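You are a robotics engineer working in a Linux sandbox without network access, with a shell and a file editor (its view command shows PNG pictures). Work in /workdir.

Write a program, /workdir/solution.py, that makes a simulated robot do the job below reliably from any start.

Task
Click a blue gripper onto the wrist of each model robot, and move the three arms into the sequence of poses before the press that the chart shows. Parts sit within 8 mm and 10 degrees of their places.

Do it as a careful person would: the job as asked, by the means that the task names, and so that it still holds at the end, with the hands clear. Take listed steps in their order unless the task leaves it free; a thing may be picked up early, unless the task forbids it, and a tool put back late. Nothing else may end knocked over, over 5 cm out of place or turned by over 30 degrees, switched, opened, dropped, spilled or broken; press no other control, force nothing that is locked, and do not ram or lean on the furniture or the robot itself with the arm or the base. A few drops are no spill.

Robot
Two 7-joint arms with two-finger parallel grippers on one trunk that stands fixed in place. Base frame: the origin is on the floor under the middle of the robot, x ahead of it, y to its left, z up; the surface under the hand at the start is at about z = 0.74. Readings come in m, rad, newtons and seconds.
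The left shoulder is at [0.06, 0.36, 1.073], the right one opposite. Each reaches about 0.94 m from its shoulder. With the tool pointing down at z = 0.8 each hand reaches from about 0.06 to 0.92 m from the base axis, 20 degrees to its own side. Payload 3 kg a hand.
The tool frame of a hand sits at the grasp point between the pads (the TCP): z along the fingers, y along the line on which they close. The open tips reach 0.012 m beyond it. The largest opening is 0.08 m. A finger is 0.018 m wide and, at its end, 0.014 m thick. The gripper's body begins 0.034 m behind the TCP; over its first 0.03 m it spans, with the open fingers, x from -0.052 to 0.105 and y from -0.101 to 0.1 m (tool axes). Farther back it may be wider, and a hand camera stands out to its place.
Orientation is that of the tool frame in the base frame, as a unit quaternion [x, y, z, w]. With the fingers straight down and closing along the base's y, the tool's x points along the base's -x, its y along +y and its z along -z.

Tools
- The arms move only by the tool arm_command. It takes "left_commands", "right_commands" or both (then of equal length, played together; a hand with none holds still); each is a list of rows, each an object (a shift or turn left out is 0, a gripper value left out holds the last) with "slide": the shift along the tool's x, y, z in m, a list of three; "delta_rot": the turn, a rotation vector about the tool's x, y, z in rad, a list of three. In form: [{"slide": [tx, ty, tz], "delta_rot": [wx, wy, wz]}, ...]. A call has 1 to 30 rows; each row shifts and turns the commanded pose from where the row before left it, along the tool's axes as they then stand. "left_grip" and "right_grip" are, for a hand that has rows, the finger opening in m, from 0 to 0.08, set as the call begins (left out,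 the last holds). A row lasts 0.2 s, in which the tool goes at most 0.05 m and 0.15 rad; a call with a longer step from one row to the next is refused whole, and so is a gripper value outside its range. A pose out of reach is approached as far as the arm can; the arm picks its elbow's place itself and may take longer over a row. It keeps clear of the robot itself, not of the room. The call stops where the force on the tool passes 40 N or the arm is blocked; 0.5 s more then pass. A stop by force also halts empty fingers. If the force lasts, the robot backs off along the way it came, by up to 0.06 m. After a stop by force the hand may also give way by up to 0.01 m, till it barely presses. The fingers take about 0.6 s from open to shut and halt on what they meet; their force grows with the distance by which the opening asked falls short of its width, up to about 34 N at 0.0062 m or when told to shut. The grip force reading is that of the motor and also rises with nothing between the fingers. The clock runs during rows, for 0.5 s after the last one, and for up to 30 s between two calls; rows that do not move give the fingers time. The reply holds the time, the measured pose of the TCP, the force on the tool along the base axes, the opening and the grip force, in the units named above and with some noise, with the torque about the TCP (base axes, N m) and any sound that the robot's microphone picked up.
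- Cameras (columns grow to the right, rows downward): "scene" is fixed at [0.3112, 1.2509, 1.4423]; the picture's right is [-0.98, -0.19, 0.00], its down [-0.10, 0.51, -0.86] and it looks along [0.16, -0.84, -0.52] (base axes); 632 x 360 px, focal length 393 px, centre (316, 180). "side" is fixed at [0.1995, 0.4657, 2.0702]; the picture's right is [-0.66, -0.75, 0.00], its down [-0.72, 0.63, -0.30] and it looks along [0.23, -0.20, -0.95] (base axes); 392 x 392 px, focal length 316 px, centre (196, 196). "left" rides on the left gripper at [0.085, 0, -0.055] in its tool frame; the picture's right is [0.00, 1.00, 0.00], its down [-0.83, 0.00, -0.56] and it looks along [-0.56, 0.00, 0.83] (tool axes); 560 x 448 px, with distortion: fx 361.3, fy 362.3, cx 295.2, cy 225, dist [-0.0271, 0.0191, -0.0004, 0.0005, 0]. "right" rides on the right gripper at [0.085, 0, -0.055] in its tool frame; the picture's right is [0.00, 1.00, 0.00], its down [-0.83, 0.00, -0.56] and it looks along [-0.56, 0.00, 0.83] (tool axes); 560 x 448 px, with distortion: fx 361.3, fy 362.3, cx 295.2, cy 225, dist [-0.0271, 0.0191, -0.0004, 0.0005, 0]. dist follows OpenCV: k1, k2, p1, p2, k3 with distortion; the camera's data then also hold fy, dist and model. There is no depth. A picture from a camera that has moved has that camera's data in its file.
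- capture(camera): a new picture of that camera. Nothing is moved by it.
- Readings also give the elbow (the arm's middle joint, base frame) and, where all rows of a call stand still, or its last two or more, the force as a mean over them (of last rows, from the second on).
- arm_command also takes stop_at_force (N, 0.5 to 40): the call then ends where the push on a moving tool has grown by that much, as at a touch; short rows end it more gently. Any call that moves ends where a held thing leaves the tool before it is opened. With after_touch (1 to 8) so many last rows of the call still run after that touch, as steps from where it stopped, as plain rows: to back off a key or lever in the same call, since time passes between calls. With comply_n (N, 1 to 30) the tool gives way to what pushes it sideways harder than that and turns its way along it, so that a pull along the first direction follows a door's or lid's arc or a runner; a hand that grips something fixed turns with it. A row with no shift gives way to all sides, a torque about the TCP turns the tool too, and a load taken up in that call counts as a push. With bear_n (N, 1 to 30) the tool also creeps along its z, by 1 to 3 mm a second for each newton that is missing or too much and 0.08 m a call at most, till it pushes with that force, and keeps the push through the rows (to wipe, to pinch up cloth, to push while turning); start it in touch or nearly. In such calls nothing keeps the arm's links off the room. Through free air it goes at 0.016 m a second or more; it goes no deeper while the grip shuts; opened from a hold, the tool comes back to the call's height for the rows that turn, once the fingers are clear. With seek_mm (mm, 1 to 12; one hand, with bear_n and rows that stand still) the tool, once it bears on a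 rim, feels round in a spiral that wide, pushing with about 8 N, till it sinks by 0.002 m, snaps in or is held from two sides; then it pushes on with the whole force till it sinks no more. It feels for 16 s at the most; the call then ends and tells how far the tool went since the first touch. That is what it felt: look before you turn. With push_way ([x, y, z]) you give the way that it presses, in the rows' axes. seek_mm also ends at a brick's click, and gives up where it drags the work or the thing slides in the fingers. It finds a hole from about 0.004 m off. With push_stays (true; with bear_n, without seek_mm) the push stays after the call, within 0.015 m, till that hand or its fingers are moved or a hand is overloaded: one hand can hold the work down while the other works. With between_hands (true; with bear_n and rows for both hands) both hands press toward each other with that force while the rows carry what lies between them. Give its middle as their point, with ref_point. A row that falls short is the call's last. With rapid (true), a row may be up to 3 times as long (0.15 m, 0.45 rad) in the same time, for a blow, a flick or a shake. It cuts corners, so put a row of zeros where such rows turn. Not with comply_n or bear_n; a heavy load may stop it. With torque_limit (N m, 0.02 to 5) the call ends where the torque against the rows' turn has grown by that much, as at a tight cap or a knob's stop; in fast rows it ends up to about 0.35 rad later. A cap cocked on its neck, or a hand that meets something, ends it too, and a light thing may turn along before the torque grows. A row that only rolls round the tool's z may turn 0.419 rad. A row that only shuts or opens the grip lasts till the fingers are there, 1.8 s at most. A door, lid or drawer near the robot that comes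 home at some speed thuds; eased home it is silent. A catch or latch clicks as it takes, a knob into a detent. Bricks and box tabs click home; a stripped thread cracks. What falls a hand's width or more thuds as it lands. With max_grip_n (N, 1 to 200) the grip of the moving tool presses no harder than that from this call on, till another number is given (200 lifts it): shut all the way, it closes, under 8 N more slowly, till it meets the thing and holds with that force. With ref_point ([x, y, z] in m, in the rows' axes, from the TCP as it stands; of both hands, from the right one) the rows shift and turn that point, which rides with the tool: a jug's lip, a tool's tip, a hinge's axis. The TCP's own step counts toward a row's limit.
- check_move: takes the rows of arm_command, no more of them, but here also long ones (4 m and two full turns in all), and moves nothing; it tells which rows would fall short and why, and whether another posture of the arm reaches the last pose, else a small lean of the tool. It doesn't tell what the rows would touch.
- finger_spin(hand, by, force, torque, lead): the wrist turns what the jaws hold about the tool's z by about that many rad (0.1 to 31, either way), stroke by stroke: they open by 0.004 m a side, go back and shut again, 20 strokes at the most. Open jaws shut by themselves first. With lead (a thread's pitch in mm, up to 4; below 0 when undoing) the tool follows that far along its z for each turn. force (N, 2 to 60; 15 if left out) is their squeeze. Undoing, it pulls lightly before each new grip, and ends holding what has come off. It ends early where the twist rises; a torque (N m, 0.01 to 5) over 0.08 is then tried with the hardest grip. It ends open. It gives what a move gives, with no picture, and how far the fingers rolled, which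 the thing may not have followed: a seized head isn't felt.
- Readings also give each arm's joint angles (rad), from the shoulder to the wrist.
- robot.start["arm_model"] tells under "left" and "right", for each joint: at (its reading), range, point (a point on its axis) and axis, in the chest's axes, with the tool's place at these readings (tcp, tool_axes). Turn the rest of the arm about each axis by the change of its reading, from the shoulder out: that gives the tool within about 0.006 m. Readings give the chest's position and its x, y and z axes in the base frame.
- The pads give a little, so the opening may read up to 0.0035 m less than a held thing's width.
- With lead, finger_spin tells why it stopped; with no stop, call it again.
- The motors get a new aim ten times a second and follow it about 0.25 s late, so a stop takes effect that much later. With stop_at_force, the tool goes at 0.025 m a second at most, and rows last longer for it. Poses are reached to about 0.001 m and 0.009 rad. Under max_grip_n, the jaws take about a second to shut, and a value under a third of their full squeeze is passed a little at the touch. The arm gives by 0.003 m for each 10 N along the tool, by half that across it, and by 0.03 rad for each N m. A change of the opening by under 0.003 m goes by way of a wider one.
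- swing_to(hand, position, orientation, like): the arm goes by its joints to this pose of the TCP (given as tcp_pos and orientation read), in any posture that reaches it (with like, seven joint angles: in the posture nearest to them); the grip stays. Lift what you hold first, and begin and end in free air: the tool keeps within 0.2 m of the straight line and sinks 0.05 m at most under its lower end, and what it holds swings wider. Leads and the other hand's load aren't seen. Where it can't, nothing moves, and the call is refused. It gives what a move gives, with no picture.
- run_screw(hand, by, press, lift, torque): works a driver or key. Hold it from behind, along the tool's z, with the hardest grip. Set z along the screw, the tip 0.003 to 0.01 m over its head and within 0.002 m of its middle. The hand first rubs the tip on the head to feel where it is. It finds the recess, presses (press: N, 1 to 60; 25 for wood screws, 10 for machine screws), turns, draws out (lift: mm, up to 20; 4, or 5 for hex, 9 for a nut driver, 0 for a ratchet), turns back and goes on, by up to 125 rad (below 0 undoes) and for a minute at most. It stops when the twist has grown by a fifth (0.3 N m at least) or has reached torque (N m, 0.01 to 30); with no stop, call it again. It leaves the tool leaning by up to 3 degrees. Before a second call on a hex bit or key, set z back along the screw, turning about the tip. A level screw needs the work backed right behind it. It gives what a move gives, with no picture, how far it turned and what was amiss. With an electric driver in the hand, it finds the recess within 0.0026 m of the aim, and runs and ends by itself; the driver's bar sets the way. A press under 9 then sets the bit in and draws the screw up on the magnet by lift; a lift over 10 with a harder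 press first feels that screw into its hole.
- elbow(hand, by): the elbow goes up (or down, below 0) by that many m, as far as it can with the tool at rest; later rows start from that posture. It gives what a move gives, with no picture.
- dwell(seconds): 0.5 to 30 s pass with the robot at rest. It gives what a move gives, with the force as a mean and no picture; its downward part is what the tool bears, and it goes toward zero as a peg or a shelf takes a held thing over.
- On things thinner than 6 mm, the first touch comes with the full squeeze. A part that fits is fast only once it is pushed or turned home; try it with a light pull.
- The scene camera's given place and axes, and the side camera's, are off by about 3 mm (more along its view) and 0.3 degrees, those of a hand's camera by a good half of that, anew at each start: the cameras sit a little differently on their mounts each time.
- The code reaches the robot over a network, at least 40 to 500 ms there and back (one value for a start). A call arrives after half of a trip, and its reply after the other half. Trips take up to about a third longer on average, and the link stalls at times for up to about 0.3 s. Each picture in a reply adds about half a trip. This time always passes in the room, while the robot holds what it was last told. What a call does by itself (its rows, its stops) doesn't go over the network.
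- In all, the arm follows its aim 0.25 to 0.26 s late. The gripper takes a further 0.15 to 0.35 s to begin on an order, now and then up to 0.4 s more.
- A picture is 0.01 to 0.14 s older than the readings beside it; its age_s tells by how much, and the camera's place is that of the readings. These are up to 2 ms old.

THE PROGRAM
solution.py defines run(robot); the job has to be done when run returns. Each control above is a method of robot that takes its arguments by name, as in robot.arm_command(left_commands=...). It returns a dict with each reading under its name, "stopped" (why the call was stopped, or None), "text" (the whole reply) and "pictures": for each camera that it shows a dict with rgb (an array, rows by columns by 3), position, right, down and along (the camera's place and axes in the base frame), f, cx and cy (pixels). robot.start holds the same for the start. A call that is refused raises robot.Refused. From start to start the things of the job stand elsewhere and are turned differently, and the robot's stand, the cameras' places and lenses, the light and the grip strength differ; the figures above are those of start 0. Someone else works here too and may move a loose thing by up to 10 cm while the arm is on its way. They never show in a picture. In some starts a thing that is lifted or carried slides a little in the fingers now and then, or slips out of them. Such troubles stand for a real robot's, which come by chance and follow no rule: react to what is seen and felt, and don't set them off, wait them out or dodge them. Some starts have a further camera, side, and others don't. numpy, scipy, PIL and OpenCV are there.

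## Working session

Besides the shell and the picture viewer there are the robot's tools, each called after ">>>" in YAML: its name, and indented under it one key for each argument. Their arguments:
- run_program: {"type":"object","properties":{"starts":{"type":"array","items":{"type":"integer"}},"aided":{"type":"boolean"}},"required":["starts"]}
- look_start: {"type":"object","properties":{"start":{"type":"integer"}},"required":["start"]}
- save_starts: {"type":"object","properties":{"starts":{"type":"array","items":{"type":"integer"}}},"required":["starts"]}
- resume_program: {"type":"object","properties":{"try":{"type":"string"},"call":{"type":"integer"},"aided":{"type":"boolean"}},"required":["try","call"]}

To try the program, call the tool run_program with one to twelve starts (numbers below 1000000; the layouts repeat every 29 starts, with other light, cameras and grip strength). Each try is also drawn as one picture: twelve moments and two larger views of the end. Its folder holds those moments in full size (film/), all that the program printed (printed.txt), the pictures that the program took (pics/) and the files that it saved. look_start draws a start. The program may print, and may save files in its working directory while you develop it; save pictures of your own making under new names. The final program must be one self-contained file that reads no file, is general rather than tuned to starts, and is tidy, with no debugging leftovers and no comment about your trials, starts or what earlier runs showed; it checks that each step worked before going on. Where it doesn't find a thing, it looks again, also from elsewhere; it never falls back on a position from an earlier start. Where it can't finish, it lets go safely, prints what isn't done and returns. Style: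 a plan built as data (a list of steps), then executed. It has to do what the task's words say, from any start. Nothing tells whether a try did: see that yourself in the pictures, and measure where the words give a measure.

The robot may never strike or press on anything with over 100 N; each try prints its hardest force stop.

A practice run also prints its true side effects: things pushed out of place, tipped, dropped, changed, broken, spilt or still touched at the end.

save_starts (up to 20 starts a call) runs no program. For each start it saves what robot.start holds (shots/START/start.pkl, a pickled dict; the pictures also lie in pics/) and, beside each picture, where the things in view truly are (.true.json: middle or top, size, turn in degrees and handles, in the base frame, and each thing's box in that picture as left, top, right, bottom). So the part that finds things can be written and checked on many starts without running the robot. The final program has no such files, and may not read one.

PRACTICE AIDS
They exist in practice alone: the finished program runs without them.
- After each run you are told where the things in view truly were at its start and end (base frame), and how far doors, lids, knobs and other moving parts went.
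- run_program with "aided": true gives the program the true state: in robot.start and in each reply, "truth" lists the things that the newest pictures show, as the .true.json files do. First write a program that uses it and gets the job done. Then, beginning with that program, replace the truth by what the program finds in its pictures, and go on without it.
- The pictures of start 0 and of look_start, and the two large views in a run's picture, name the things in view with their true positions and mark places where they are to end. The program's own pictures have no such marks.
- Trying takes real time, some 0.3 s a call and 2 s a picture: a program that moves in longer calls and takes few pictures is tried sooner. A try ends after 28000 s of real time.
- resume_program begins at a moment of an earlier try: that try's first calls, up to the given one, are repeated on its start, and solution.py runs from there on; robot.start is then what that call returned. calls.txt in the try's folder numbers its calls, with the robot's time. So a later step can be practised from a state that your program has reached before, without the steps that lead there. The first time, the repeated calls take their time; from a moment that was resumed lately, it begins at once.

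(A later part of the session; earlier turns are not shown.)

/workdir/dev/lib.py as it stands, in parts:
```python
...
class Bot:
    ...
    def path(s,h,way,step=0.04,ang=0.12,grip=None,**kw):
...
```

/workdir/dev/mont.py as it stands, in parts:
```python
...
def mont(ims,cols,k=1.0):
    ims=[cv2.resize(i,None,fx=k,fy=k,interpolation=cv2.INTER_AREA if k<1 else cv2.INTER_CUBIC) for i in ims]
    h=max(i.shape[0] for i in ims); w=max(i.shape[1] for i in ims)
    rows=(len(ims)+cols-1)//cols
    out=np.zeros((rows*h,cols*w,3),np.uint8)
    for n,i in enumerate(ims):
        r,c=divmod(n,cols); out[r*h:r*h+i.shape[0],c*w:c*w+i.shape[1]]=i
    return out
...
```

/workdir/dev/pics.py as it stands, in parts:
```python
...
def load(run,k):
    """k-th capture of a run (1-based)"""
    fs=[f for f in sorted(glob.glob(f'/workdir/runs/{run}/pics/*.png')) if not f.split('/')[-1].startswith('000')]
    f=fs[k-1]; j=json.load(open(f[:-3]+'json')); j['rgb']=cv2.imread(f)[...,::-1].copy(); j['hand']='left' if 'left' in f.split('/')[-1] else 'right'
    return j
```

```bash
cd /workdir; cat parts/60_job.py parts/70_plan.py
```

```text
# ---------------------------------------------------------------------------------------------
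# The steps
# ---------------------------------------------------------------------------------------------

OVERVIEWS = ((("left", (0.42, 0.36, 1.25)), ("right", (0.42, -0.15, 1.25))),
             (("left", (0.50, 0.55, 1.25)), ("right", (0.50, 0.05, 1.25))),
             (("left", (0.32, 0.20, 1.30)), ("right", (0.32, -0.30, 1.30))))
DIAL_VIEWS = {"left": ((0.3, -70), (0.1, 0), (0.1, 70), (0.2, -100), (0.25, 0), (-0.05, 100)),
              "right": ((-0.3, 0), (-0.3, 80), (-0.25, 160), (-0.1, -70), (-0.2, 40), (-0.35, 110))}
BENCH_VIEWS = (((0.05, -0.33), 90), ((0.05, -0.25), 0), ((0.15, -0.3), 140), ((-0.1, -0.1), 0), ((0.05, -0.55), -90),
               ((0.05, -0.1), 90), ((0.05, 0.1), -90), ((-0.1, 0.2), 0), ((0.05, 0.35), -90))
PICK_OPENING = 0.06
HOVER = 0.03
CENTRED = Disc(np.zeros(3), -UP)  # in the tool's frame
HOLDS = [[CENTRED]] + [[Disc(0.001 * UP, turn("y", side * lean) @ -UP) for side in (-1, 1)] for lean in (22.5, 35)]

Option = namedtuple("Option", "arm work detail")


class Job:
    def __init__(self, robot):
        readings = dict(robot.start)
        self.arms = [Arm(robot, hand, readings) for hand in ("left", "right")]  # the one at work comes first
        self.cell = None
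        self.poses = dict.fromkeys(CHART, FOLDED)
        self.fitted = set()
        self.loose = []

    # Getting about

    def arm(self, hand):
        return next(arm for arm in self.arms if arm.hand == hand)

    def solids(self, without=None):
        if self.cell is None:
            return [box(cell_frame(0, 0, 0), (0.2, -2, 0), (2, 2, 1.08))]
        return ([box(self.cell, *corners) for corners in FIXED_BOXES]
                + [blue_solid(*disc) for disc in self.loose if disc is not without]
                + [solid for name, joints in self.poses.items() if name is not without
                   for solid in model_solids(self.cell, name, joints, name in self.fitted)])

    def go(self, options):
        """Brings a hand to where the first feasible option begins, with the other hand out of the way."""
        obstacles = Obstacles(self.solids())
        for option in options:
            route = option.arm.route(option.work, obstacles)
            if route is not None:
                self.arms.sort(key=lambda arm: arm is not option.arm)
                self.park(self.arms[1])
                if option.arm.travel(route, option.work):
                    return option
        return None

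    def park(self, arm):
        if distance_between(arm.pose, PARKING[arm.hand])[0] > 0.02:
            route = arm.route([PARKING[arm.hand]], Obstacles(self.solids()))
            if route is None or not arm.travel(route, []):
                raise Trouble(f"the {arm.hand} hand has no clear way back")

    def view_from(self, options):
        option = self.go(options)
        return [option.arm.look()] if option else []

    def view_of(self, target, yaw, distance):
        return self.view_from(Option(arm, [arm.viewing(target, yaw, distance, lean)], None)
                              for arm in list(self.arms) for lean in (0, -15))

    # Finding things

    def find_models(self):
        views = []
        for stations in OVERVIEWS:
            for hand, point in stations:
                views += self.view_from([Option(self.arm(hand), [Pose(np.array(point), turn("y", 15) @ DOWN)], None)])
            place = search_cell(views)
            if place is not None:
                break
        else:
            raise Trouble("no row of three folded model robots is in sight")
        self.cell = cell_frame(*place)
        for batch in (slice(0, 3), slice(3, 6)):
            for hand in ("right", "left"):
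                for y, yaw in DIAL_VIEWS[hand][batch]:
                    pose = Pose(self.cell.at([0, y, 1.11]), self.cell.axes @ turn("z", yaw) @ DOWN)
                    views += self.view_from([Option(self.arm(hand), [pose], None)])
            self.cell, sightings = fit_cell(views, place, self.poses, {arm.hand: arm.mount for arm in self.arms})
            if (all(any(s.name == name and s.joint == 2 for s in sightings) for name in CHART)
                    and all(sum(s.view.hand == arm.hand for s in sightings) >= 5 for arm in self.arms)):
                for view in reversed(views):
                    self.note_loose(view)
                return
        raise Trouble("too few of the models' dials are where those of folded models would be")

    def floor_at(self, point):
        x, y, _ = self.cell.local(point)
        tops = [high[2] for low, high in FIXED_BOXES[:4] if low[0] < x < high[0] and low[1] < y < high[1]]
        return max(tops, default=TABLE_Z)

    def discs_in(self, view):
        found = (standing_disc(blob, self.floor_at(view.on_level(blob.middle, PLATE_Z)) + DISC_HEIGHT)
                 for blob in blue_blobs(view))
        return [disc for disc in found if disc]

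    def note_loose(self, view):
        for disc in self.discs_in(view):
            if all(np.linalg.norm(disc.centre - known.centre) > 0.03 for known in self.loose):
                self.loose.append(disc)

    def find_loose(self):
        for (x, y), yaw in BENCH_VIEWS:
            if len(self.loose) >= len(CHART) - len(self.fitted):
                return
            for view in self.view_of(self.cell.at([x, y, TABLE_Z]), yaw, 0.53):
                self.note_loose(view)
        if not self.loose:
            raise Trouble("no loose blue gripper is in sight")

    def measure(self, name):
        """Reads the model's joints from both sides, and from further places till they are clear."""
        guess, views = self.poses[name], []
        middle = np.mean([frame.point for frame in links(self.cell, name, guess)], axis=0)
        for yaw in (90, -90, 55, -55, 125, -125):
            views += self.view_of(np.append(middle[:2], 0.92), guess[0] + yaw, 0.3)
            if len(views) < 2:
                continue
            joints = fit_arm(views, self.cell, name, guess)
            if joints is None:
                fits = (fit_arm(views, self.cell, name, pose) for pose in likely_poses(views, self.cell, name))
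                joints = next((fit for fit in fits if fit is not None), None)
            if joints is not None:
                wrist = fit_wrist(views, self.cell, name, joints)
                if wrist is not None:
                    self.poses[name] = np.append(joints, wrist)
                    return
        raise Trouble(f"model {name} and a gripper on its wrist can't be made out")

    # Fitting the grippers

    def upright_options(self, arms, centre, held, solids, opening, height):
        """Ways to come down on a place so that the held disc, given in the tool's frame, ends level there."""
        obstacles, hand, ranked = Obstacles(solids[1:]), np.vstack([PALM, fingers(opening)]), []
        level = DOWN @ turn("y", np.degrees(np.arctan2(held.axis[0], -held.axis[2])))
        for yaw in range(-165, 181, 15):
            axes = turn("z", yaw) @ level
            pose = Pose(centre - axes @ held.centre, axes)
            work = [pose.shifted(lift * UP) for lift in np.linspace(height, 0, 4)]
            gap = min(obstacles.gaps(placed(hand, pose)).min() for pose in work)
            if gap > WORK_GAP:
                ranked.append((min(gap, 0.012), work))
        return [Option(arm, work, None) for arm in arms for _, work in
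                sorted(ranked, key=lambda entry: 2e-5 * distance_between(arm.pose, entry[1][0])[1] - entry[0])]

    def seat(self, name):
        return links(self.cell, name, self.poses[name])[3].point

    def pick(self, arms):
        """Lifts a loose gripper with one of these arms, and returns that arm, or None if they reach none."""
        discs = sorted(self.loose, key=lambda disc: -disc.centre[1])
        option = self.go(option._replace(detail=disc) for holds in HOLDS for disc in discs for held in holds
                         for option in self.upright_options(arms, disc.centre, held, self.solids(disc), PICK_OPENING, 0.08))
        if option is None:
            return None
        arm, grasp, disc = option.arm, option.work[-1], option.detail
        arm.grip(PICK_OPENING)
        for height in (0.08, HOVER):
            arm.feel_to(grasp.shifted(height * UP))
            seen = standing_near(arm.look(), disc)
            if seen is None:
                raise Trouble("the gripper is no longer where it was seen")
            grasp, disc = grasp.shifted(seen.centre - disc.centre), seen
        arm.settle(grasp.shifted(HOVER * UP))
        arm.feel_to(grasp)
        arm.settle(grasp)
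        if abs(arm.grip(0) - HANDLES["gripper"].width) > 0.004:
            raise Trouble("the fingers missed the gripper")
        self.loose = [other for other in self.loose if other is not option.detail]
        arm.held = Disc(grasp.local(disc.centre), disc.axis @ grasp.axes)
        arm.move(between(arm.pose, option.work[0], 0.015, 0.05))
        return arm

    def in_hand(self, arm):
        held = held_disc(arm.look(), arm.pose, arm.held)
        if held is None:
            raise Trouble("no gripper is seen between the fingers")
        arm.held = held
        return held

    def hover_over(self, arm, centre, solids):
        """Brings the held gripper level over a place. Returns the tool's pose that would put it there."""
        for _ in range(4):
            held = self.in_hand(arm)
            options = self.upright_options([arm], centre, held, solids, PICK_OPENING, HOVER)
            if np.linalg.norm(arm.pose.at(held.centre) - centre - HOVER * UP) < 0.0015 and (arm.pose.axes @ held.axis)[2] > 0.998:
                return arm.pose.shifted(centre - arm.pose.at(held.centre))
            option = self.go(options)
            if option is None:
                raise Trouble("the held gripper can't be brought to its place")
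            arm.settle(option.work[0])
        raise Trouble("the gripper keeps sliding in the fingers")

    def lower(self, arm, goal, force):
        """Lowers the held gripper to just beyond the goal, till it meets this force."""
        arm.settle(goal.shifted(0.015 * UP))
        poses = between(arm.pose, goal.shifted(-0.004 * UP), 0.002, 0.05)
        return arm.command(rows_through(arm.pose, poses), stop_at_force=force)

    def release(self, arm):
        arm.grip(PICK_OPENING)
        arm.held = None
        arm.feel_to(arm.pose.shifted(APPROACH * UP))

    def put_down(self, arm, takers):
        """Stands the held gripper on a free spot of the bench that one of these arms reaches."""
        obstacles = Obstacles(self.solids())
        for x, y in itertools.product((-0.15, -0.05, 0.05), (-0.2, -0.26, -0.33, -0.4, -0.1)):
            centre = self.cell.at([x, y, TABLE_Z + DISC_HEIGHT])
            if Obstacles(self.solids()[1:]).gaps(np.append(centre, 0.045)[None])[0] > 0 and all(
                    any(option.arm.descent(option.work, obstacles) for option in
                        self.upright_options(arms, centre, CENTRED, self.solids(), PICK_OPENING, 0.08))
                    for arms in ([arm], takers)):
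                self.lower(arm, self.hover_over(arm, centre, self.solids()), 4)
                self.release(arm)
                self.loose.append(Disc(centre, UP))
                return
        raise Trouble("there is no free spot on the bench")

    def fetch(self, name):
        """An arm that reaches the model, with a gripper in its hand. The other arm may pass one over."""
        obstacles = Obstacles(self.solids())
        takers = [arm for arm in self.arms if any(arm.descent(option.work, obstacles) for option in self.upright_options(
            [arm], self.seat(name), CENTRED, self.solids(), PICK_OPENING, HOVER))]
        self.find_loose()
        arm = self.pick(takers)
        if arm is None:
            helper = self.pick([arm for arm in self.arms if arm not in takers])
            if helper is not None:
                self.put_down(helper, takers)
                arm = self.pick(takers)
        if arm is None:
            raise Trouble("no loose gripper can be reached")
        return arm

    def click_on(self, arm, name):
        goal = self.hover_over(arm, self.seat(name), self.solids())
        reply = self.lower(arm, goal, 14)
        if "snap" not in reply["text"]:
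            raise Trouble("the gripper did not click home")
        self.fitted.add(name)
        self.release(arm)

    def fit_gripper(self, name):
        for _ in range(8):
            try:
                self.click_on(next((arm for arm in self.arms if arm.held), None) or self.fetch(name), name)
                break
            except Trouble as trouble:
                print(f"Gripper for {name}: {trouble}.")
                self.recover()
        else:
            raise Trouble("the gripper could not be fitted")
        self.measure(name)

    def recover(self):
        arm = self.arms[0]
        if arm.held is None or arm.grip(0) < 0.02:
            arm.held = None
            arm.grip(PICK_OPENING)
            self.loose = []
        arm.feel_to(arm.pose.shifted(HOVER * UP))

    # Posing the models

    def stroke(self, name, part, goal):
        """Takes the model toward the goal in one grasp: all the way if a grasp allows it, else a part."""
        start = np.array(self.poses[name], float)
        handles = list(HANDLES.values())[list(HANDLES).index(part):][:2]
        for handle, share in itertools.product(handles, (1, 1 / 2, 1 / 3)):
            end = start + share * (goal - start)
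            strokes = stroke_options(self.cell, name, handle, start, end, self.solids(name))
            option = self.go(Option(arm, [poses[0].backed(APPROACH)] + poses + [poses[-1].backed(APPROACH)], poses)
                             for arm in list(self.arms) for poses, _ in strokes)
            if option is not None:
                break
        else:
            raise Trouble(f"no clear grasp moves model {name} on")
        arm, poses = option.arm, option.detail
        arm.grip(handle.width + FINGER_PLAY)
        arm.settle(option.work[0])
        try:
            arm.feel_to(poses[0])
            arm.settle(poses[0])
            if abs(arm.grip(0) - handle.width) > 0.004:
                raise Trouble("the fingers missed their hold")
            self.poses[name] = end
            arm.move(poses[1:], stop_at_force=25)
        except Trouble as trouble:
            print(f"Moving {name}: {trouble}.")
        arm.grip(handle.width + FINGER_PLAY)
        arm.feel_to(arm.pose.backed(APPROACH))

    def move_model(self, name, part, goal):
        for _ in range(6):
            self.stroke(name, part, goal)
            self.measure(name)
            off = np.abs(self.poses[name] - goal) > POSE_TOLERANCE
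            if not off.any():
                self.poses[name] = goal
                return
            part = "gripper" if off[3] else "wrist" if off[2] else "elbow"
        raise Trouble(f"model {name} stays at {np.round(self.poses[name])}")

    def check_model(self, name):
        self.measure(name)
        if np.any(np.abs(self.poses[name] - CHART[name]) > POSE_TOLERANCE):
            raise Trouble(f"model {name} stands at {np.round(self.poses[name])}")

    def clear_hands(self):
        for arm in self.arms:
            if arm.held:
                self.put_down(arm, [arm])
            self.park(arm)


# ---------------------------------------------------------------------------------------------
# The plan
# ---------------------------------------------------------------------------------------------

Step = namedtuple("Step", "title action arguments")

STROKES = {  # what the hand holds, and the pose to which it takes the model
    "A": (("elbow", (90, -45, 135, -90)), ("gripper", (90, -45, 135, -45)), ("gripper", (90, -45, 135, 0)),
          ("elbow", (90, 0, 135, 0)), ("elbow", CHART["A"])),
    "B": (("gripper", (0, -45, 90, 0)), ("gripper", (0, -45, 45, 90)), ("wrist", (0, -45, 90, 90)),
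          ("elbow", CHART["B"])),
    "C": (("elbow", (-90, -45, 135, -90)), ("gripper", CHART["C"])),
}


def build_plan():
    plan = [Step("find the model robots", Job.find_models, ())]
    plan += [Step(f"click a blue gripper onto model {name}", Job.fit_gripper, (name,)) for name in CHART]
    plan += [Step(f"move model {name} by its {handle} to {goal}", Job.move_model, (name, handle, goal))
             for name in CHART for handle, goal in STROKES[name]]
    plan += [Step(f"check model {name} against the chart", Job.check_model, (name,)) for name in CHART]
    return plan


def run(robot):
    job, plan = Job(robot), build_plan()
    while plan:
        try:
            plan[0].action(job, *plan[0].arguments)
        except (Trouble, robot.Refused) as trouble:
            print(f"Stopped: {trouble}. Not done: " + "; ".join(step.title for step in plan) + ".")
            break
        plan.pop(0)
    try:
        job.clear_hands()
    except (Trouble, robot.Refused) as trouble:
        print(f"Not done: move the hands clear ({trouble}).")
        return
    if not plan:
        print("All three models carry a blue gripper and stand as the chart shows.")
```

```bash
cd /workdir; cat parts/30_space.py parts/40_arm.py parts/50_grasps.py
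```

```text
# ---------------------------------------------------------------------------------------------
# Clearance. A solid is a rounded rectangle in its x-z plane drawn out along its y; a moving
# thing is a set of balls (x, y, z, radius).
# ---------------------------------------------------------------------------------------------

Solid = namedtuple("Solid", "centre axes half corner")

FIXED_BOXES = (  # lowest and highest corner in the cell's frame
    ((-0.21, -2.0, 0.60), (0.50, 2.0, TABLE_Z)),  # bench
    ((-0.085, -0.272, 0.70), (0.085, 0.329, PLATE_Z)),  # plate of the models
    ((-0.03, 0.255, 0.70), (0.03, 0.315, 0.760)),  # stack of sheets
    ((0.085, -0.145, 0.70), (0.25, 0.145, PLATE_Z)),  # plate of the press
    ((0.128, -0.125, 0.70), (0.25, 0.125, 1.037)),  # press
    ((0.124, -0.138, 0.975), (0.18, 0.138, 1.047)),  # its cylinders
    ((0.17, 0.17, 0.70), (0.48, 0.68, 1.04)),  # chart
    ((0.19, -1.10, 0.70), (0.48, -0.60, 1.04)),  # the neighbouring job's chart
    ((0.49, -2.0, 0.0), (0.70, 2.0, 2.5)),  # wall
)


def box(frame, low, high):
    return Solid(frame.at(np.add(low, high) / 2), frame.axes, np.subtract(high, low) / 2, 0.0)


def cylinder(centre, axis, radius, start, end):
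    first, second = across(axis)
    return Solid(centre + axis * (start + end) / 2, np.column_stack([second, axis, first]),
                 np.array([radius, (end - start) / 2, radius]), radius)


def bar(frame, length, radius, half_width):
    return Solid(frame.at([0, 0, length / 2]), frame.axes, np.array([radius, half_width, length / 2 + radius]), radius)


def blue_solid(centre, axis):
    return cylinder(centre, axis, DISC_RADIUS, -DISC_THICKNESS / 2, CUP_HEIGHT)


def model_solids(cell, name, joints, has_blue):
    shoulder, elbow, wrist, disc = links(cell, name, joints)
    solids = [cylinder(shoulder.point, UP, 0.046, -0.09, -0.062), cylinder(shoulder.point, UP, 0.04, -0.09, -0.018),
              bar(shoulder, 0, 0.026, DIALS[0][1]), bar(shoulder, UPPER_ARM, 0.0225, DIALS[1][1]),
              bar(elbow, FOREARM, 0.0155, DIALS[2][1]), box(elbow, (-0.011, -0.012, -0.03), (0.011, 0.012, 0)),
              cylinder(wrist.point, wrist.axes[:, 2], 0.012, 0, FLANGE_FACE + PIN_LENGTH)]
    return solids + [blue_solid(disc.point, disc.axes[:, 2])] * has_blue


class Obstacles:
    def __init__(self, solids):
        self.centres, self.axes, self.halves, self.corners = (np.array(column) for column in zip(*solids))

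    def gaps(self, balls):
        """Each ball's distance from the nearest solid."""
        local = (balls[None, :, :3] - self.centres[:, None]) @ self.axes
        beyond = np.abs(local) - self.halves[:, None]
        corner = self.corners[:, None]
        x, z = beyond[..., 0] + corner, beyond[..., 2] + corner
        flat = np.hypot(np.maximum(x, 0), np.maximum(z, 0)) + np.minimum(np.maximum(x, z), 0) - corner
        y = beyond[..., 1]
        distance = np.hypot(np.maximum(flat, 0), np.maximum(y, 0)) + np.minimum(np.maximum(flat, y), 0)
        return distance.min(axis=0) - balls[:, 3]


def balls_filling(low, high, radius):
    """Balls along the faces of a box."""
    ticks = [np.linspace(a + radius, b - radius, max(2, int(np.ceil((b - a - 2 * radius) / (1.6 * radius))) + 1))
             for a, b in zip(low, high)]
    return np.array([(*point, radius) for point in itertools.product(*ticks)
                     if any(value in (line[0], line[-1]) for value, line in zip(point, ticks))])


PALM = np.vstack([
    balls_filling((-0.023, -0.103, -0.105), (0.023, 0.103, -0.034), 0.009),
    balls_filling((-0.052, -0.018, -0.086), (-0.026, 0.018, -0.045), 0.008),
    [(0.094, 0, -0.067, 0.023), (0.07, 0, -0.079, 0.009), (0.05, 0, -0.087, 0.009)],  # camera and its stalk
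    [(0, 0, -z, 0.05) for z in (0.135, 0.17, 0.21, 0.25)], [(-0.05, 0.05, -0.135, 0.03)]])  # wrist
FINGER = np.vstack([balls_filling((-0.009, 0, -0.009), (0.009, 0.014, 0.012), 0.003),
                    balls_filling((-0.0105, 0.009, -0.034), (0.0105, 0.027, -0.012), 0.005)])
FOREARM_BALLS = ((-0.01, 0, 0.055), (0.04, 0, 0.055), (0.08, 0, 0.058), (0.09, 0.05, 0.05), (0.08, 0.11, 0.048),
                 (0.05, 0.17, 0.055), (0.01, 0.22, 0.065), (0, 0.28, 0.065), (0, 0.34, 0.065))  # inward, back, radius
CARRIED = np.array([(0, 0, 0.004, 0.011)] + [(*point, 0.005) for point in circle(np.zeros(3), UP, 0.015, 10)])


def placed(balls, pose):
    return np.column_stack([pose.at(balls[:, :3]), balls[:, 3]])


def fingers(opening):
    one = FINGER + (0, opening / 2, 0, 0)
    return np.vstack([one, one * (1, -1, 1, 1)])


class Chain:
    """The kinematics of one of the robot's arms. The left one is the mirror image of the right."""

    def __init__(self, model, chest):
        self.readings, self.limits = np.array(model["at"]), np.array(model["range"])
        self.points, self.axes = chest.at(model["point"]), unit(np.array(model["axis"]) @ chest.axes.T)
        tool_axes = Rotation.from_matrix(chest.axes @ np.array(model["tool_axes"]).T).as_matrix()
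        self.tool = Pose(chest.at(model["tcp"]), tool_axes)
        self.shoulder, self.mirror = self.points[1], np.sign(self.axes[0, 2])

    def forward(self, angles):
        """The tool's pose, and a point and the axis of each joint."""
        turns = Rotation.from_rotvec(self.axes * (angles - self.readings)[:, None]).as_matrix()
        rotation, shift, points, axes = np.eye(3), np.zeros(3), np.empty((7, 3)), np.empty((7, 3))
        for joint in range(7):
            points[joint], axes[joint] = rotation @ self.points[joint] + shift, rotation @ self.axes[joint]
            rotation = rotation @ turns[joint]
            shift = points[joint] - rotation @ self.points[joint]
        return Pose(rotation @ self.tool.point + shift, rotation @ self.tool.axes), points, axes

    def follow(self, angles, goal, free=1):
        """The least change of the free joints that brings the tool to the goal, or None."""
        for _ in range(20):
            tool, points, axes = self.forward(angles)
            miss = np.append(goal.point - tool.point, 0.3 * cv2.Rodrigues(goal.axes @ tool.axes.T)[0])
            if np.linalg.norm(miss) < 0.001:
                return angles
            jacobian = np.vstack([np.cross(axes, tool.point - points).T, 0.3 * axes.T]) * free
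            step = jacobian.T @ np.linalg.solve(jacobian @ jacobian.T + 1e-4 * np.eye(6), miss)
            angles = angles + step * min(1, 0.4 / np.abs(step).max())
        return None

    def posture(self, goal, swivel):
        """Joints that reach the goal with the elbow up and the third joint at this swivel, or None."""
        x, y, _ = goal.point - self.shoulder
        seed = np.array([self.mirror * np.arctan2(y, x) - swivel, 0, swivel, 1.9, 0, 1.25, 0])
        seed[6] = self.mirror * roll_between(self.forward(seed)[0], goal)[1]
        angles = self.follow(seed, goal, free=np.arange(7) != 2)
        if angles is not None:
            lowest = self.limits[6].mean() - np.pi
            angles[6] = (angles[6] - lowest) % (2 * np.pi) + lowest
        return angles

    def may_reach(self, pose):
        return np.linalg.norm(pose.backed(0.207).point - self.shoulder) < 0.81

    def room(self, angles):
        """How far the joints are from their ends, with a stretched elbow counted as an end."""
        return min((angles - self.limits[:, 0]).min(), (self.limits[:, 1] - angles).min(), angles[3] - 0.55)

    def forearm(self, angles):
        _, points, axes = self.forward(angles)
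        balls = [(*(points[5] + self.mirror * (inward * axes[5] - back * axes[4])), radius)
                 for inward, back, radius in FOREARM_BALLS]
        return np.array(balls + [(*(points[3] + side * axes[3]), 0.07) for side in (-0.06, 0.06)])


def roll_between(start, end):
    """The turn from start to end as a lean (a rotation vector) and then a roll about the tool's z."""
    relative = start.axes.T @ end.axes
    lean = np.cross(UP, relative[:, 2])
    lean = lean / max(np.linalg.norm(lean), 1e-9) * np.arctan2(np.linalg.norm(lean), relative[2, 2])
    rest = Rotation.from_rotvec(-lean).as_matrix() @ relative
    return lean, np.arctan2(rest[1, 0], rest[0, 0])


def between(start, end, step, angle):
    """Poses on the straight way from start to end, the end included."""
    lean, roll = roll_between(start, end)
    count = int(np.ceil(max(np.linalg.norm(end.point - start.point) / step,
                            np.hypot(np.linalg.norm(lean), roll) / angle, 1e-9)))
    return [Pose(start.point + share * (end.point - start.point),
                 start.axes @ Rotation.from_rotvec(share * lean).as_matrix() @ turn("z", np.degrees(share * roll)))
            for share in np.arange(1, count + 1) / count]


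# ---------------------------------------------------------------------------------------------
# Moving
# ---------------------------------------------------------------------------------------------

MAX_ROWS = 30
FREE_GAP = 0.015  # kept from everything on the way through the air
JOINT_ROOM = 0.12
TRAVEL_HEIGHTS = (0.86, 1.02, 1.11, 1.18)
SKY_Z = 1.18  # above this the tool is clear of everything on the bench, even in a swing
SLANTS = np.array([(0, 0, 1), (0, -0.4, 1), (-0.3, -0.2, 1)])
SWIVELS = (0, 0.5, -0.5)
PARKING = {"left": Pose(np.array([0.35, 0.62, SKY_Z]), DOWN), "right": Pose(np.array([0.35, -0.5, SKY_Z]), DOWN)}

Route = namedtuple("Route", "rise top angles way")


def distance_between(first, second):
    """How far two poses are apart, in m and in degrees."""
    return (np.linalg.norm(first.point - second.point),
            np.degrees(np.linalg.norm(cv2.Rodrigues(first.axes.T @ second.axes)[0])))


def rows_through(start, poses):
    return [{"slide": a.local(b.point).tolist(), "delta_rot": Rotation.from_matrix(a.axes.T @ b.axes).as_rotvec().tolist()}
            for a, b in zip([start] + poses, poses)]


def ways_between(start, goal):
    """Ways by rows, the lowest first: straight, or up, across and down, upright or at a slant."""
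    yield between(start, goal, 0.03, 0.1)
    lifts = dict.fromkeys(tuple(max(height - pose.point[2], 0) for pose in (start, goal)) for height in TRAVEL_HEIGHTS)
    for (first, second), slant in itertools.product(filter(any, lifts), SLANTS):
        stops = [start, start.shifted(first * slant), goal.shifted(second * slant), goal]
        yield [pose for a, b in zip(stops, stops[1:]) for pose in between(a, b, 0.03, 0.1)]


class Arm:
    """One arm with its hand and camera. Both arms share the newest readings."""

    def __init__(self, robot, hand, readings):
        self.robot, self.hand, self.readings = robot, hand, readings
        chest = Pose(np.array(readings["chest position"], float), np.array(readings["chest axes"], float).T)
        self.chain = Chain(readings["arm_model"][hand], chest)
        self.mount = np.zeros(6)
        camera = View(readings["pictures"][hand], hand, self.mount).given
        self.camera = Pose(self.pose.local(camera.point), self.pose.axes.T @ camera.axes)
        self.held = None  # the gripper between the fingers, in the tool's frame

    def read(self, name):
        return np.array(self.readings[f"{self.hand}_{name}"], float)

    @property
    def pose(self):
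        return Pose(self.read("tcp_pos"), Rotation.from_quat(self.read("orientation")).as_matrix())

    def command(self, rows, opening=None, **options):
        options[f"{self.hand}_commands"] = rows
        if opening is not None:
            options[f"{self.hand}_grip"] = opening
        reply = self.robot.arm_command(**options)
        self.readings.update(reply)
        return reply

    def move(self, poses, **options):
        """Goes through the poses, which lie a row apart."""
        for first in range(0, len(poses), MAX_ROWS - 1):
            part = poses[first:first + MAX_ROWS - 1]
            reply = self.command(rows_through(self.pose, part) + [{}], **options)
            shift, angle = distance_between(self.pose, part[-1])
            if reply["stopped"] or shift > 0.014 or angle > 3:
                raise Trouble(f"the {self.hand} hand did not arrive ({reply['stopped'] or 'it fell short'})")

    def settle(self, goal):
        for _ in range(3):
            shift, angle = distance_between(self.pose, goal)
            if shift < 0.0005 and angle < 0.6:
                return
            self.move(between(self.pose, goal, 0.01, 0.06))

    def feel_to(self, goal, force=8):
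        """Goes slowly, and stops at a touch."""
        self.move(between(self.pose, goal, 0.005, 0.05), stop_at_force=force)

    def grip(self, opening):
        self.command([{}], opening)
        return float(self.read("opening"))

    def look(self):
        reply = self.robot.capture(camera=self.hand)
        self.readings.update(reply)
        return View(reply["pictures"][self.hand], self.hand, self.mount)

    def viewing(self, target, yaw, distance, lean=0):
        """The tool's pose at which the camera looks at the target."""
        axes = turn("z", yaw) @ turn("y", lean) @ DOWN
        return Pose(target - axes @ self.camera.at([0, 0, distance]), axes)

    def is_clear(self, start, way, obstacles):
        """Whether the hand keeps its distance on the way, or at least the distance it has at the ends."""
        hand = np.vstack([PALM, fingers(self.read("opening"))] + [CARRIED] * bool(self.held))
        ends = [obstacles.gaps(placed(hand, pose)) - 0.003 for pose in (start, way[-1])]
        needed = np.minimum(np.minimum(*ends), FREE_GAP)
        return all(np.all(obstacles.gaps(placed(hand, pose)) >= needed) for pose in way[:-1])

    def trace(self, angles, poses, obstacles, room):
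        """The joints after following the poses, or None if they near their ends or the forearm nears a thing."""
        gap = min(obstacles.gaps(self.chain.forearm(angles)).min() - 0.002, FREE_GAP)
        room = min(room, self.chain.room(angles) - 0.02)
        for pose in poses:
            angles = self.chain.follow(angles, pose)
            if angles is None or self.chain.room(angles) < room or obstacles.gaps(self.chain.forearm(angles)).min() < gap:
                return None
        return angles

    def way(self, start, angles, work, obstacles, room=JOINT_ROOM):
        """Rows from the start to the first pose of the work, and the joints after the work, or None."""
        for way in ways_between(start, work[0]):
            if self.is_clear(start, way, obstacles):
                end = self.trace(angles, way + work, obstacles, room)
                if end is not None:
                    return way, end
        return None

    def above(self, pose):
        """Poses high over this one, from straight above to drawn in toward the shoulder."""
        top = pose.shifted(max(SKY_Z - pose.point[2], 0) * UP)
        inward = unit((self.chain.shoulder - pose.point) * (1, 1, 0))
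        return [top.shifted(pull * inward) for pull in (0, 0.12, 0.24, -0.1) if self.chain.may_reach(top.shifted(pull * inward))]

    def descent(self, work, obstacles):
        """A pose high up with a fresh posture, and the rows from there to the work, or None."""
        if not all(map(self.chain.may_reach, work)):
            return None
        for swivel in SWIVELS:
            there = self.chain.posture(work[-1], swivel)
            if there is None or self.chain.room(there) < JOINT_ROOM or obstacles.gaps(self.chain.forearm(there)).min() < FREE_GAP:
                continue
            for top in self.above(work[0]):
                angles = self.chain.posture(top, swivel)
                if angles is not None and self.chain.room(angles) > JOINT_ROOM:
                    found = self.way(top, angles, work, obstacles)
                    if found:
                        return top, angles, found[0]
        return None

    def route(self, work, obstacles):
        """How to come to the first pose of the work so that the arm can go through the others too: by
        rows alone with a load or if that keeps a good posture, else up, by a swing into a fresh one, and down."""
        if not all(map(self.chain.may_reach, work)):
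            return None
        start, angles = self.pose, self.read("joint angles")
        if distance_between(start, work[0])[1] < 100:
            found = self.way(start, angles, work, obstacles)
            if found and (self.held or abs(found[1][2]) < 0.7):
                return Route([], None, None, found[0])
        descent = self.descent(work, obstacles)
        for top in self.above(start) if descent else ():
            rise = self.way(start, angles, [top], obstacles, room=0.02)
            if rise:
                return Route(rise[0], *descent)
        return None

    def travel(self, route, work):
        """Goes along the route, unless the robot's own check finds a part of it or of the work out of reach."""
        if route.top is not None:
            if distance_between(self.pose, route.rise[-1])[0] > 0.01:
                self.move(route.rise)
            try:
                self.readings.update(self.robot.swing_to(
                    hand=self.hand, position=route.top.point.tolist(), like=route.angles.tolist(),
                    orientation=Rotation.from_matrix(route.top.axes).as_quat().tolist()))
            except self.robot.Refused:
                return False
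            if self.readings["stopped"] or distance_between(self.pose, route.top)[0] > 0.014:
                raise Trouble(f"the {self.hand} hand did not arrive ({self.readings['stopped'] or 'it fell short'})")
        poses = route.way + work
        stride = len(poses) // (MAX_ROWS - 1) + 1
        rows = rows_through(self.pose, poses[stride - 1::stride] + poses[-1:])
        if "fall short" in self.robot.check_move(**{f"{self.hand}_commands": rows})["text"]:
            return False
        self.move(route.way)
        return True


# ---------------------------------------------------------------------------------------------
# Grasps on a model. A handle is held across its hinge and carries the joints before it along.
# ---------------------------------------------------------------------------------------------

Handle = namedtuple("Handle", "point frame solids width depths tilt_step")
HANDLES = {  # indices into links() and model_solids()
    "elbow": Handle(point=1, frame=0, solids=(3,), width=0.0366, depths=(0.004, 0.011), tilt_step=11.25),
    "wrist": Handle(point=2, frame=1, solids=(4,), width=0.0256, depths=(0.001, 0.006), tilt_step=11.25),
    "gripper": Handle(point=3, frame=3, solids=(7,), width=0.0390, depths=(0.0,), tilt_step=22.5),
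}
APPROACH = 0.045
FINGER_PLAY = 0.018  # the open fingers' gap beyond the width of what they are to hold
WORK_GAP = 0.003

Stroke = namedtuple("Stroke", "poses merit")


def handle_pose(cell, name, joints, handle):
    frames = links(cell, name, joints)
    return Pose(frames[handle.point].point, frames[handle.frame].axes)


def stroke_options(cell, name, handle, start, goal, others):
    """The tool's paths that take the handle from start to goal clear of everything, the best first."""
    sweep = np.abs(np.cumsum(np.subtract(goal, start)[1:])).max(), np.abs(np.subtract(goal, start)).max()
    path = np.linspace(start, goal, int(max(*sweep, 1) / 2.5) + 2)
    handles = [handle_pose(cell, name, joints, handle) for joints in path]
    checked = np.unique(np.linspace(0, len(path) - 1, 9).astype(int))
    solids = {index: model_solids(cell, name, path[index], True) for index in checked}
    everything = {index: Obstacles(others + solids[index]) for index in checked}
    unheld = {index: Obstacles(others + [s for k, s in enumerate(solids[index]) if k not in handle.solids])
              for index in checked}
    open_hand, shut = np.vstack([PALM, fingers(handle.width + FINGER_PLAY)]), fingers(handle.width)
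    options = []
    for tilt, flip, depth in itertools.product(np.arange(-180, 180, handle.tilt_step), (0, 180), handle.depths):
        relative = turn("y", tilt) @ DOWN @ turn("z", flip)
        poses = [Pose(pose.point, pose.axes @ relative).backed(depth) for pose in handles]
        lean = max(np.degrees(np.arccos(np.clip(-pose.axes[2, 2], -1, 1))) for pose in poses)
        if lean > 70:
            continue
        gap = min([everything[i].gaps(placed(PALM, poses[i])).min() for i in checked]
                  + [unheld[i].gaps(placed(shut, poses[i])).min() + 0.004 for i in checked]
                  + [everything[i].gaps(placed(open_hand, poses[i].backed(back))).min()
                     for i in checked[[0, -1]] for back in np.linspace(0, APPROACH, 4)])
        if gap > WORK_GAP:
            options.append(Stroke(poses, min(gap, 0.008) - 0.0001 * lean))
    return sorted(options, key=lambda option: -option.merit)
```

```bash
cd /workdir; cat dev/tail.py dev/pics.py dev/mont.py; tail -30 runs/013_start25/log.txt; ls runs/013_start25
```

```text
# ---- development logging
import time as _time
np.set_printoptions(precision=4, suppress=True, linewidth=220)
_LOG = open("log.txt", "w"); _S = {"truth": [], "clock": 0, "n": 0, "pic": 0}
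def _log(*a): print(f"[{_S['n']} t{_S['clock']:.0f}]", *a, file=_LOG, flush=True)
class _Spy:
    def __init__(s, r): s._r = r; s.start = r.start; s.Refused = r.Refused
    def __getattr__(s, name):
        def call(**k):
            _S["n"] += 1
            try: rep = getattr(s._r, name)(**k)
            except s._r.Refused as e: _log("REFUSED", name, e); raise
            _S["clock"] = rep.get("clock", _S["clock"])
            if name == "capture": _S["pic"] += 1; _S["truth"] = rep.get("truth") or []
            extra = [l for l in rep["text"].split("\n") if not l.startswith(("left_", "right_", "chest", "clock", "left joints", "right joints"))]
            h = k.get("hand") or ("left" if "left_commands" in k else "right")
            if name == "check_move":
                if "every row" not in rep["text"]: _log("check", rep["text"][:300])
            elif name == "swing_to":
                d = np.abs(np.array(rep[h + "_joint angles"]) - k["like"]).max()
                if d > 0.1 or extra: _log("swing", h, "like off %.2f" % d, extra)
            elif name != "capture":
                F = np.array(rep[h + "_force"])
                if extra or rep["stopped"] or np.linalg.norm(F) > 5 or k.get(h + "_grip") == 0:
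                    _log("  ", h, len(k.get(h + "_commands", [])), "rows", np.array(rep[h + "_tcp_pos"]), "F", F, "o", rep[h + "_opening"], (rep["stopped"] or "")[:110], [e[:80] for e in extra if e != rep["stopped"]] or "")
            return rep
        return call
def _blues(): return [(np.array(t["centre"]), t["tilt"]) for t in _S["truth"] if "gripper" in t["name"]]
def _near(p):
    b = _blues()
    if not b: return ""
    c, t = min(b, key=lambda b: np.linalg.norm(b[0] - p)); return f"est-true {((p - c) * 1000).round(1)} tilt {t}"
def _joints(n):
    who = {"A": "left", "B": "middle", "C": "right"}[n]
    d = {t["name"].split()[3]: t["now"] for t in _S["truth"] if t["name"].startswith(who + " model")}
    return [d.get(k) for k in ("turret", "upper", "forearm", "wrist")]
def _wrap(name, after):
    f = getattr(Job, name)
    def g(s, *a):
        try: r = f(s, *a)
        except Trouble as e: _log("TROUBLE in", name, e); raise
        after(s, r, *a); return r
    setattr(Job, name, g)
_wrap("find_models", lambda s, r: _log("cell", s.cell.point, "yaw %.2f" % np.degrees(s.cell.axes[1, 0]), "loose", [d.centre for d in s.loose], [(a.hand, (a.mount * 1000).round(1)) for a in s.arms]))
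_wrap("measure", lambda s, r, n: _log("measure", n, "pic", _S["pic"], np.round(s.poses[n], 1), _joints(n)))
_wrap("in_hand", lambda s, r, a: _log("in hand pic", _S["pic"], a.hand, (r.centre * 1000).round(1), "tilt %.1f" % np.degrees(np.arctan2(r.axis[0], -r.axis[2])), _near(a.pose.at(r.centre - 0.0035 * r.axis))))
_wrap("pick", lambda s, r, a: _log("picked", r and r.hand))
_wrap("stroke", lambda s, r, n, h, g: _log("stroke", n, h, g, s.arms[0].hand))
_wrap("click_on", lambda s, r, a, n: _log("clicked", n, a.hand))
_wrap("put_down", lambda s, r, a, t: _log("put down", a.hand))
_sn = standing_near
def standing_near(v, d):
    r = _sn(v, d); _log("see pic", _S["pic"], r and _near(r.centre - 0.0035 * UP)); return r
_run = run
def run(robot):
    _run(_Spy(robot)); _log("end cpu %.0f" % _time.process_time())
import json,glob,cv2,numpy as np,sys
sys.path.insert(0,'/workdir')
def load(run,k):
    """k-th capture of a run (1-based)"""
    fs=[f for f in sorted(glob.glob(f'/workdir/runs/{run}/pics/*.png')) if not f.split('/')[-1].startswith('000')]
    f=fs[k-1]; j=json.load(open(f[:-3]+'json')); j['rgb']=cv2.imread(f)[...,::-1].copy(); j['hand']='left' if 'left' in f.split('/')[-1] else 'right'
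    return j
import sys,cv2,numpy as np
def mont(ims,cols,k=1.0):
    ims=[cv2.resize(i,None,fx=k,fy=k,interpolation=cv2.INTER_AREA if k<1 else cv2.INTER_CUBIC) for i in ims]
    h=max(i.shape[0] for i in ims); w=max(i.shape[1] for i in ims)
    rows=(len(ims)+cols-1)//cols
    out=np.zeros((rows*h,cols*w,3),np.uint8)
    for n,i in enumerate(ims):
        r,c=divmod(n,cols); out[r*h:r*h+i.shape[0],c*w:c*w+i.shape[1]]=i
    return out
if __name__=='__main__':
    dst,cols,k=sys.argv[1],int(sys.argv[2]),float(sys.argv[3])
    cv2.imwrite(dst,mont([cv2.imread(f) for f in sys.argv[4:]],cols,k))
[86 t151] picked left
[87 t151] in hand pic 17 left [ 0.1  0.  -0.2] tilt -0.6 est-true [ 0.4 -0.1 -0.2] tilt 0
[93 t161] TROUBLE in in_hand no gripper is seen between the fingers
[93 t161] TROUBLE in click_on no gripper is seen between the fingers
[94 t163]    left 1 rows [0.5196 0.3151 0.9949] F [-0.4  0.   0.4] o 0.0386  
[96 t165] TROUBLE in in_hand no gripper is seen between the fingers
[96 t165] TROUBLE in click_on no gripper is seen between the fingers
[97 t167]    left 1 rows [0.5197 0.3148 1.0242] F [-0.4 -0.2 -0.4] o 0.0386  
[99 t170] TROUBLE in in_hand no gripper is seen between the fingers
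[99 t170] TROUBLE in click_on no gripper is seen between the fingers
[100 t172]    left 1 rows [0.52   0.3147 1.0543] F [ 0.   0.4 -0.1] o 0.0386  
[102 t174] TROUBLE in in_hand no gripper is seen between the fingers
[102 t174] TROUBLE in click_on no gripper is seen between the fingers
[103 t176]    left 1 rows [0.5204 0.3158 1.0842] F [-0.5  0.4  0.7] o 0.0386  
[105 t178] TROUBLE in in_hand no gripper is seen between the fingers
[105 t178] TROUBLE in click_on no gripper is seen between the fingers
[106 t180]    left 1 rows [0.5207 0.3158 1.1146] F [ 0.3 -0.2 -0.8] o 0.0386  
[108 t182] TROUBLE in in_hand no gripper is seen between the fingers
[108 t182] TROUBLE in click_on no gripper is seen between the fingers
[109 t184]    left 1 rows [0.5203 0.316  1.1448] F [ 0.  -0.8 -0.7] o 0.0386  
[111 t187] in hand pic 24 left [ 0.6  0.  -0.2] tilt -2.6 est-true [ 0.1  0.3 -0.3] tilt 0
[117 t194] TROUBLE in in_hand no gripper is seen between the fingers
[117 t194] TROUBLE in click_on no gripper is seen between the fingers
[118 t196]    left 1 rows [0.5194 0.315  0.995 ] F [-0.8  0.2  1.1] o 0.0386  
[120 t198] TROUBLE in in_hand no gripper is seen between the fingers
[120 t198] TROUBLE in click_on no gripper is seen between the fingers
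[121 t200]    left 1 rows [0.5203 0.315  1.0246] F [-0.9  0.2  0.2] o 0.0386  
[123 t202] TROUBLE in in_hand no gripper is seen between the fingers
[123 t202] TROUBLE in put_down no gripper is seen between the fingers
[123 t202] end cpu 17
calls.txt
film
film.png
log.txt
pics
printed.txt
solution.py
```

View /workdir/start0/pics/000_scene.png

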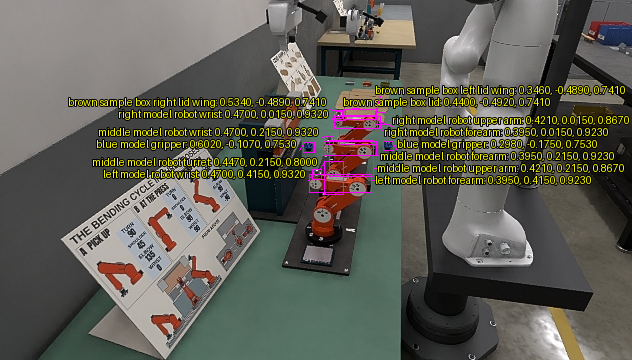

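```bash
cd /workdir; grep -n "TROUBLE\|in hand" runs/013_start8/log.txt | head -12; grep -n "TROUBLE\|in hand" runs/013_start28/log.txt | head; cat > dev/t_fail.py <<'E'
import sys; sys.path.insert(0,'/workdir/dev')
from pics import *; from mont import mont
ims=[]
for run,ks in (('013_start25',(17,18,19)),('013_start28',(17,18,19)),('013_start8',(22,23,24))):
    for k in ks:
        p=load(run,k); ims.append(p['rgb'][...,::-1].copy())
cv2.imwrite('v/f.png',mont(ims,3,0.8))
E
python3 dev/t_fail.py
```

```text
6:[50 t71] in hand pic 11 left [-1.1 -0.  -0.4] tilt -0.1 est-true [-0.3  0.2 -0.2] tilt 0
7:[56 t81] in hand pic 12 left [-0.7 -0.  -0.4] tilt -0.1 est-true [-0.5 -0.6 -0.2] tilt 0
15:[85 t125] in hand pic 17 left [-1.2  0.  -0.1] tilt 0.4 est-true [-0.2 -0.1 -0. ] tilt 0
16:[89 t132] in hand pic 18 left [-1.2  0.  -0.1] tilt 0.3 est-true [-0.6  0.1 -0.3] tilt 0
24:[120 t184] TROUBLE in in_hand no gripper is seen between the fingers
25:[120 t184] TROUBLE in click_on no gripper is seen between the fingers
27:[123 t187] TROUBLE in in_hand no gripper is seen between the fingers
28:[123 t187] TROUBLE in click_on no gripper is seen between the fingers
30:[126 t191] TROUBLE in in_hand no gripper is seen between the fingers
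31:[126 t191] TROUBLE in click_on no gripper is seen between the fingers
33:[129 t194] TROUBLE in in_hand no gripper is seen between the fingers
34:[129 t194] TROUBLE in click_on no gripper is seen between the fingers
6:[55 t87] in hand pic 11 right [ 0.6 -0.  -1.7] tilt -0.7 est-true [0.7 0.1 1.2] tilt 0
7:[62 t102] in hand pic 12 right [ 0.8 -0.  -1.3] tilt -0.5 est-true [1.  0.1 1.3] tilt 1
15:[94 t159] in hand pic 17 left [-0.9  0.   0.1] tilt 0.7 est-true [ 0.3 -0.3 -0.4] tilt 0
16:[99 t168] TROUBLE in in_hand no gripper is seen between the fingers
17:[99 t168] TROUBLE in click_on no gripper is seen between the fingers
19:[102 t172] TROUBLE in in_hand no gripper is seen between the fingers
20:[102 t172] TROUBLE in click_on no gripper is seen between the fingers
22:[105 t176] TROUBLE in in_hand no gripper is seen between the fingers
23:[105 t176] TROUBLE in click_on no gripper is seen between the fingers
25:[108 t181] TROUBLE in in_hand no gripper is seen between the fingers
```

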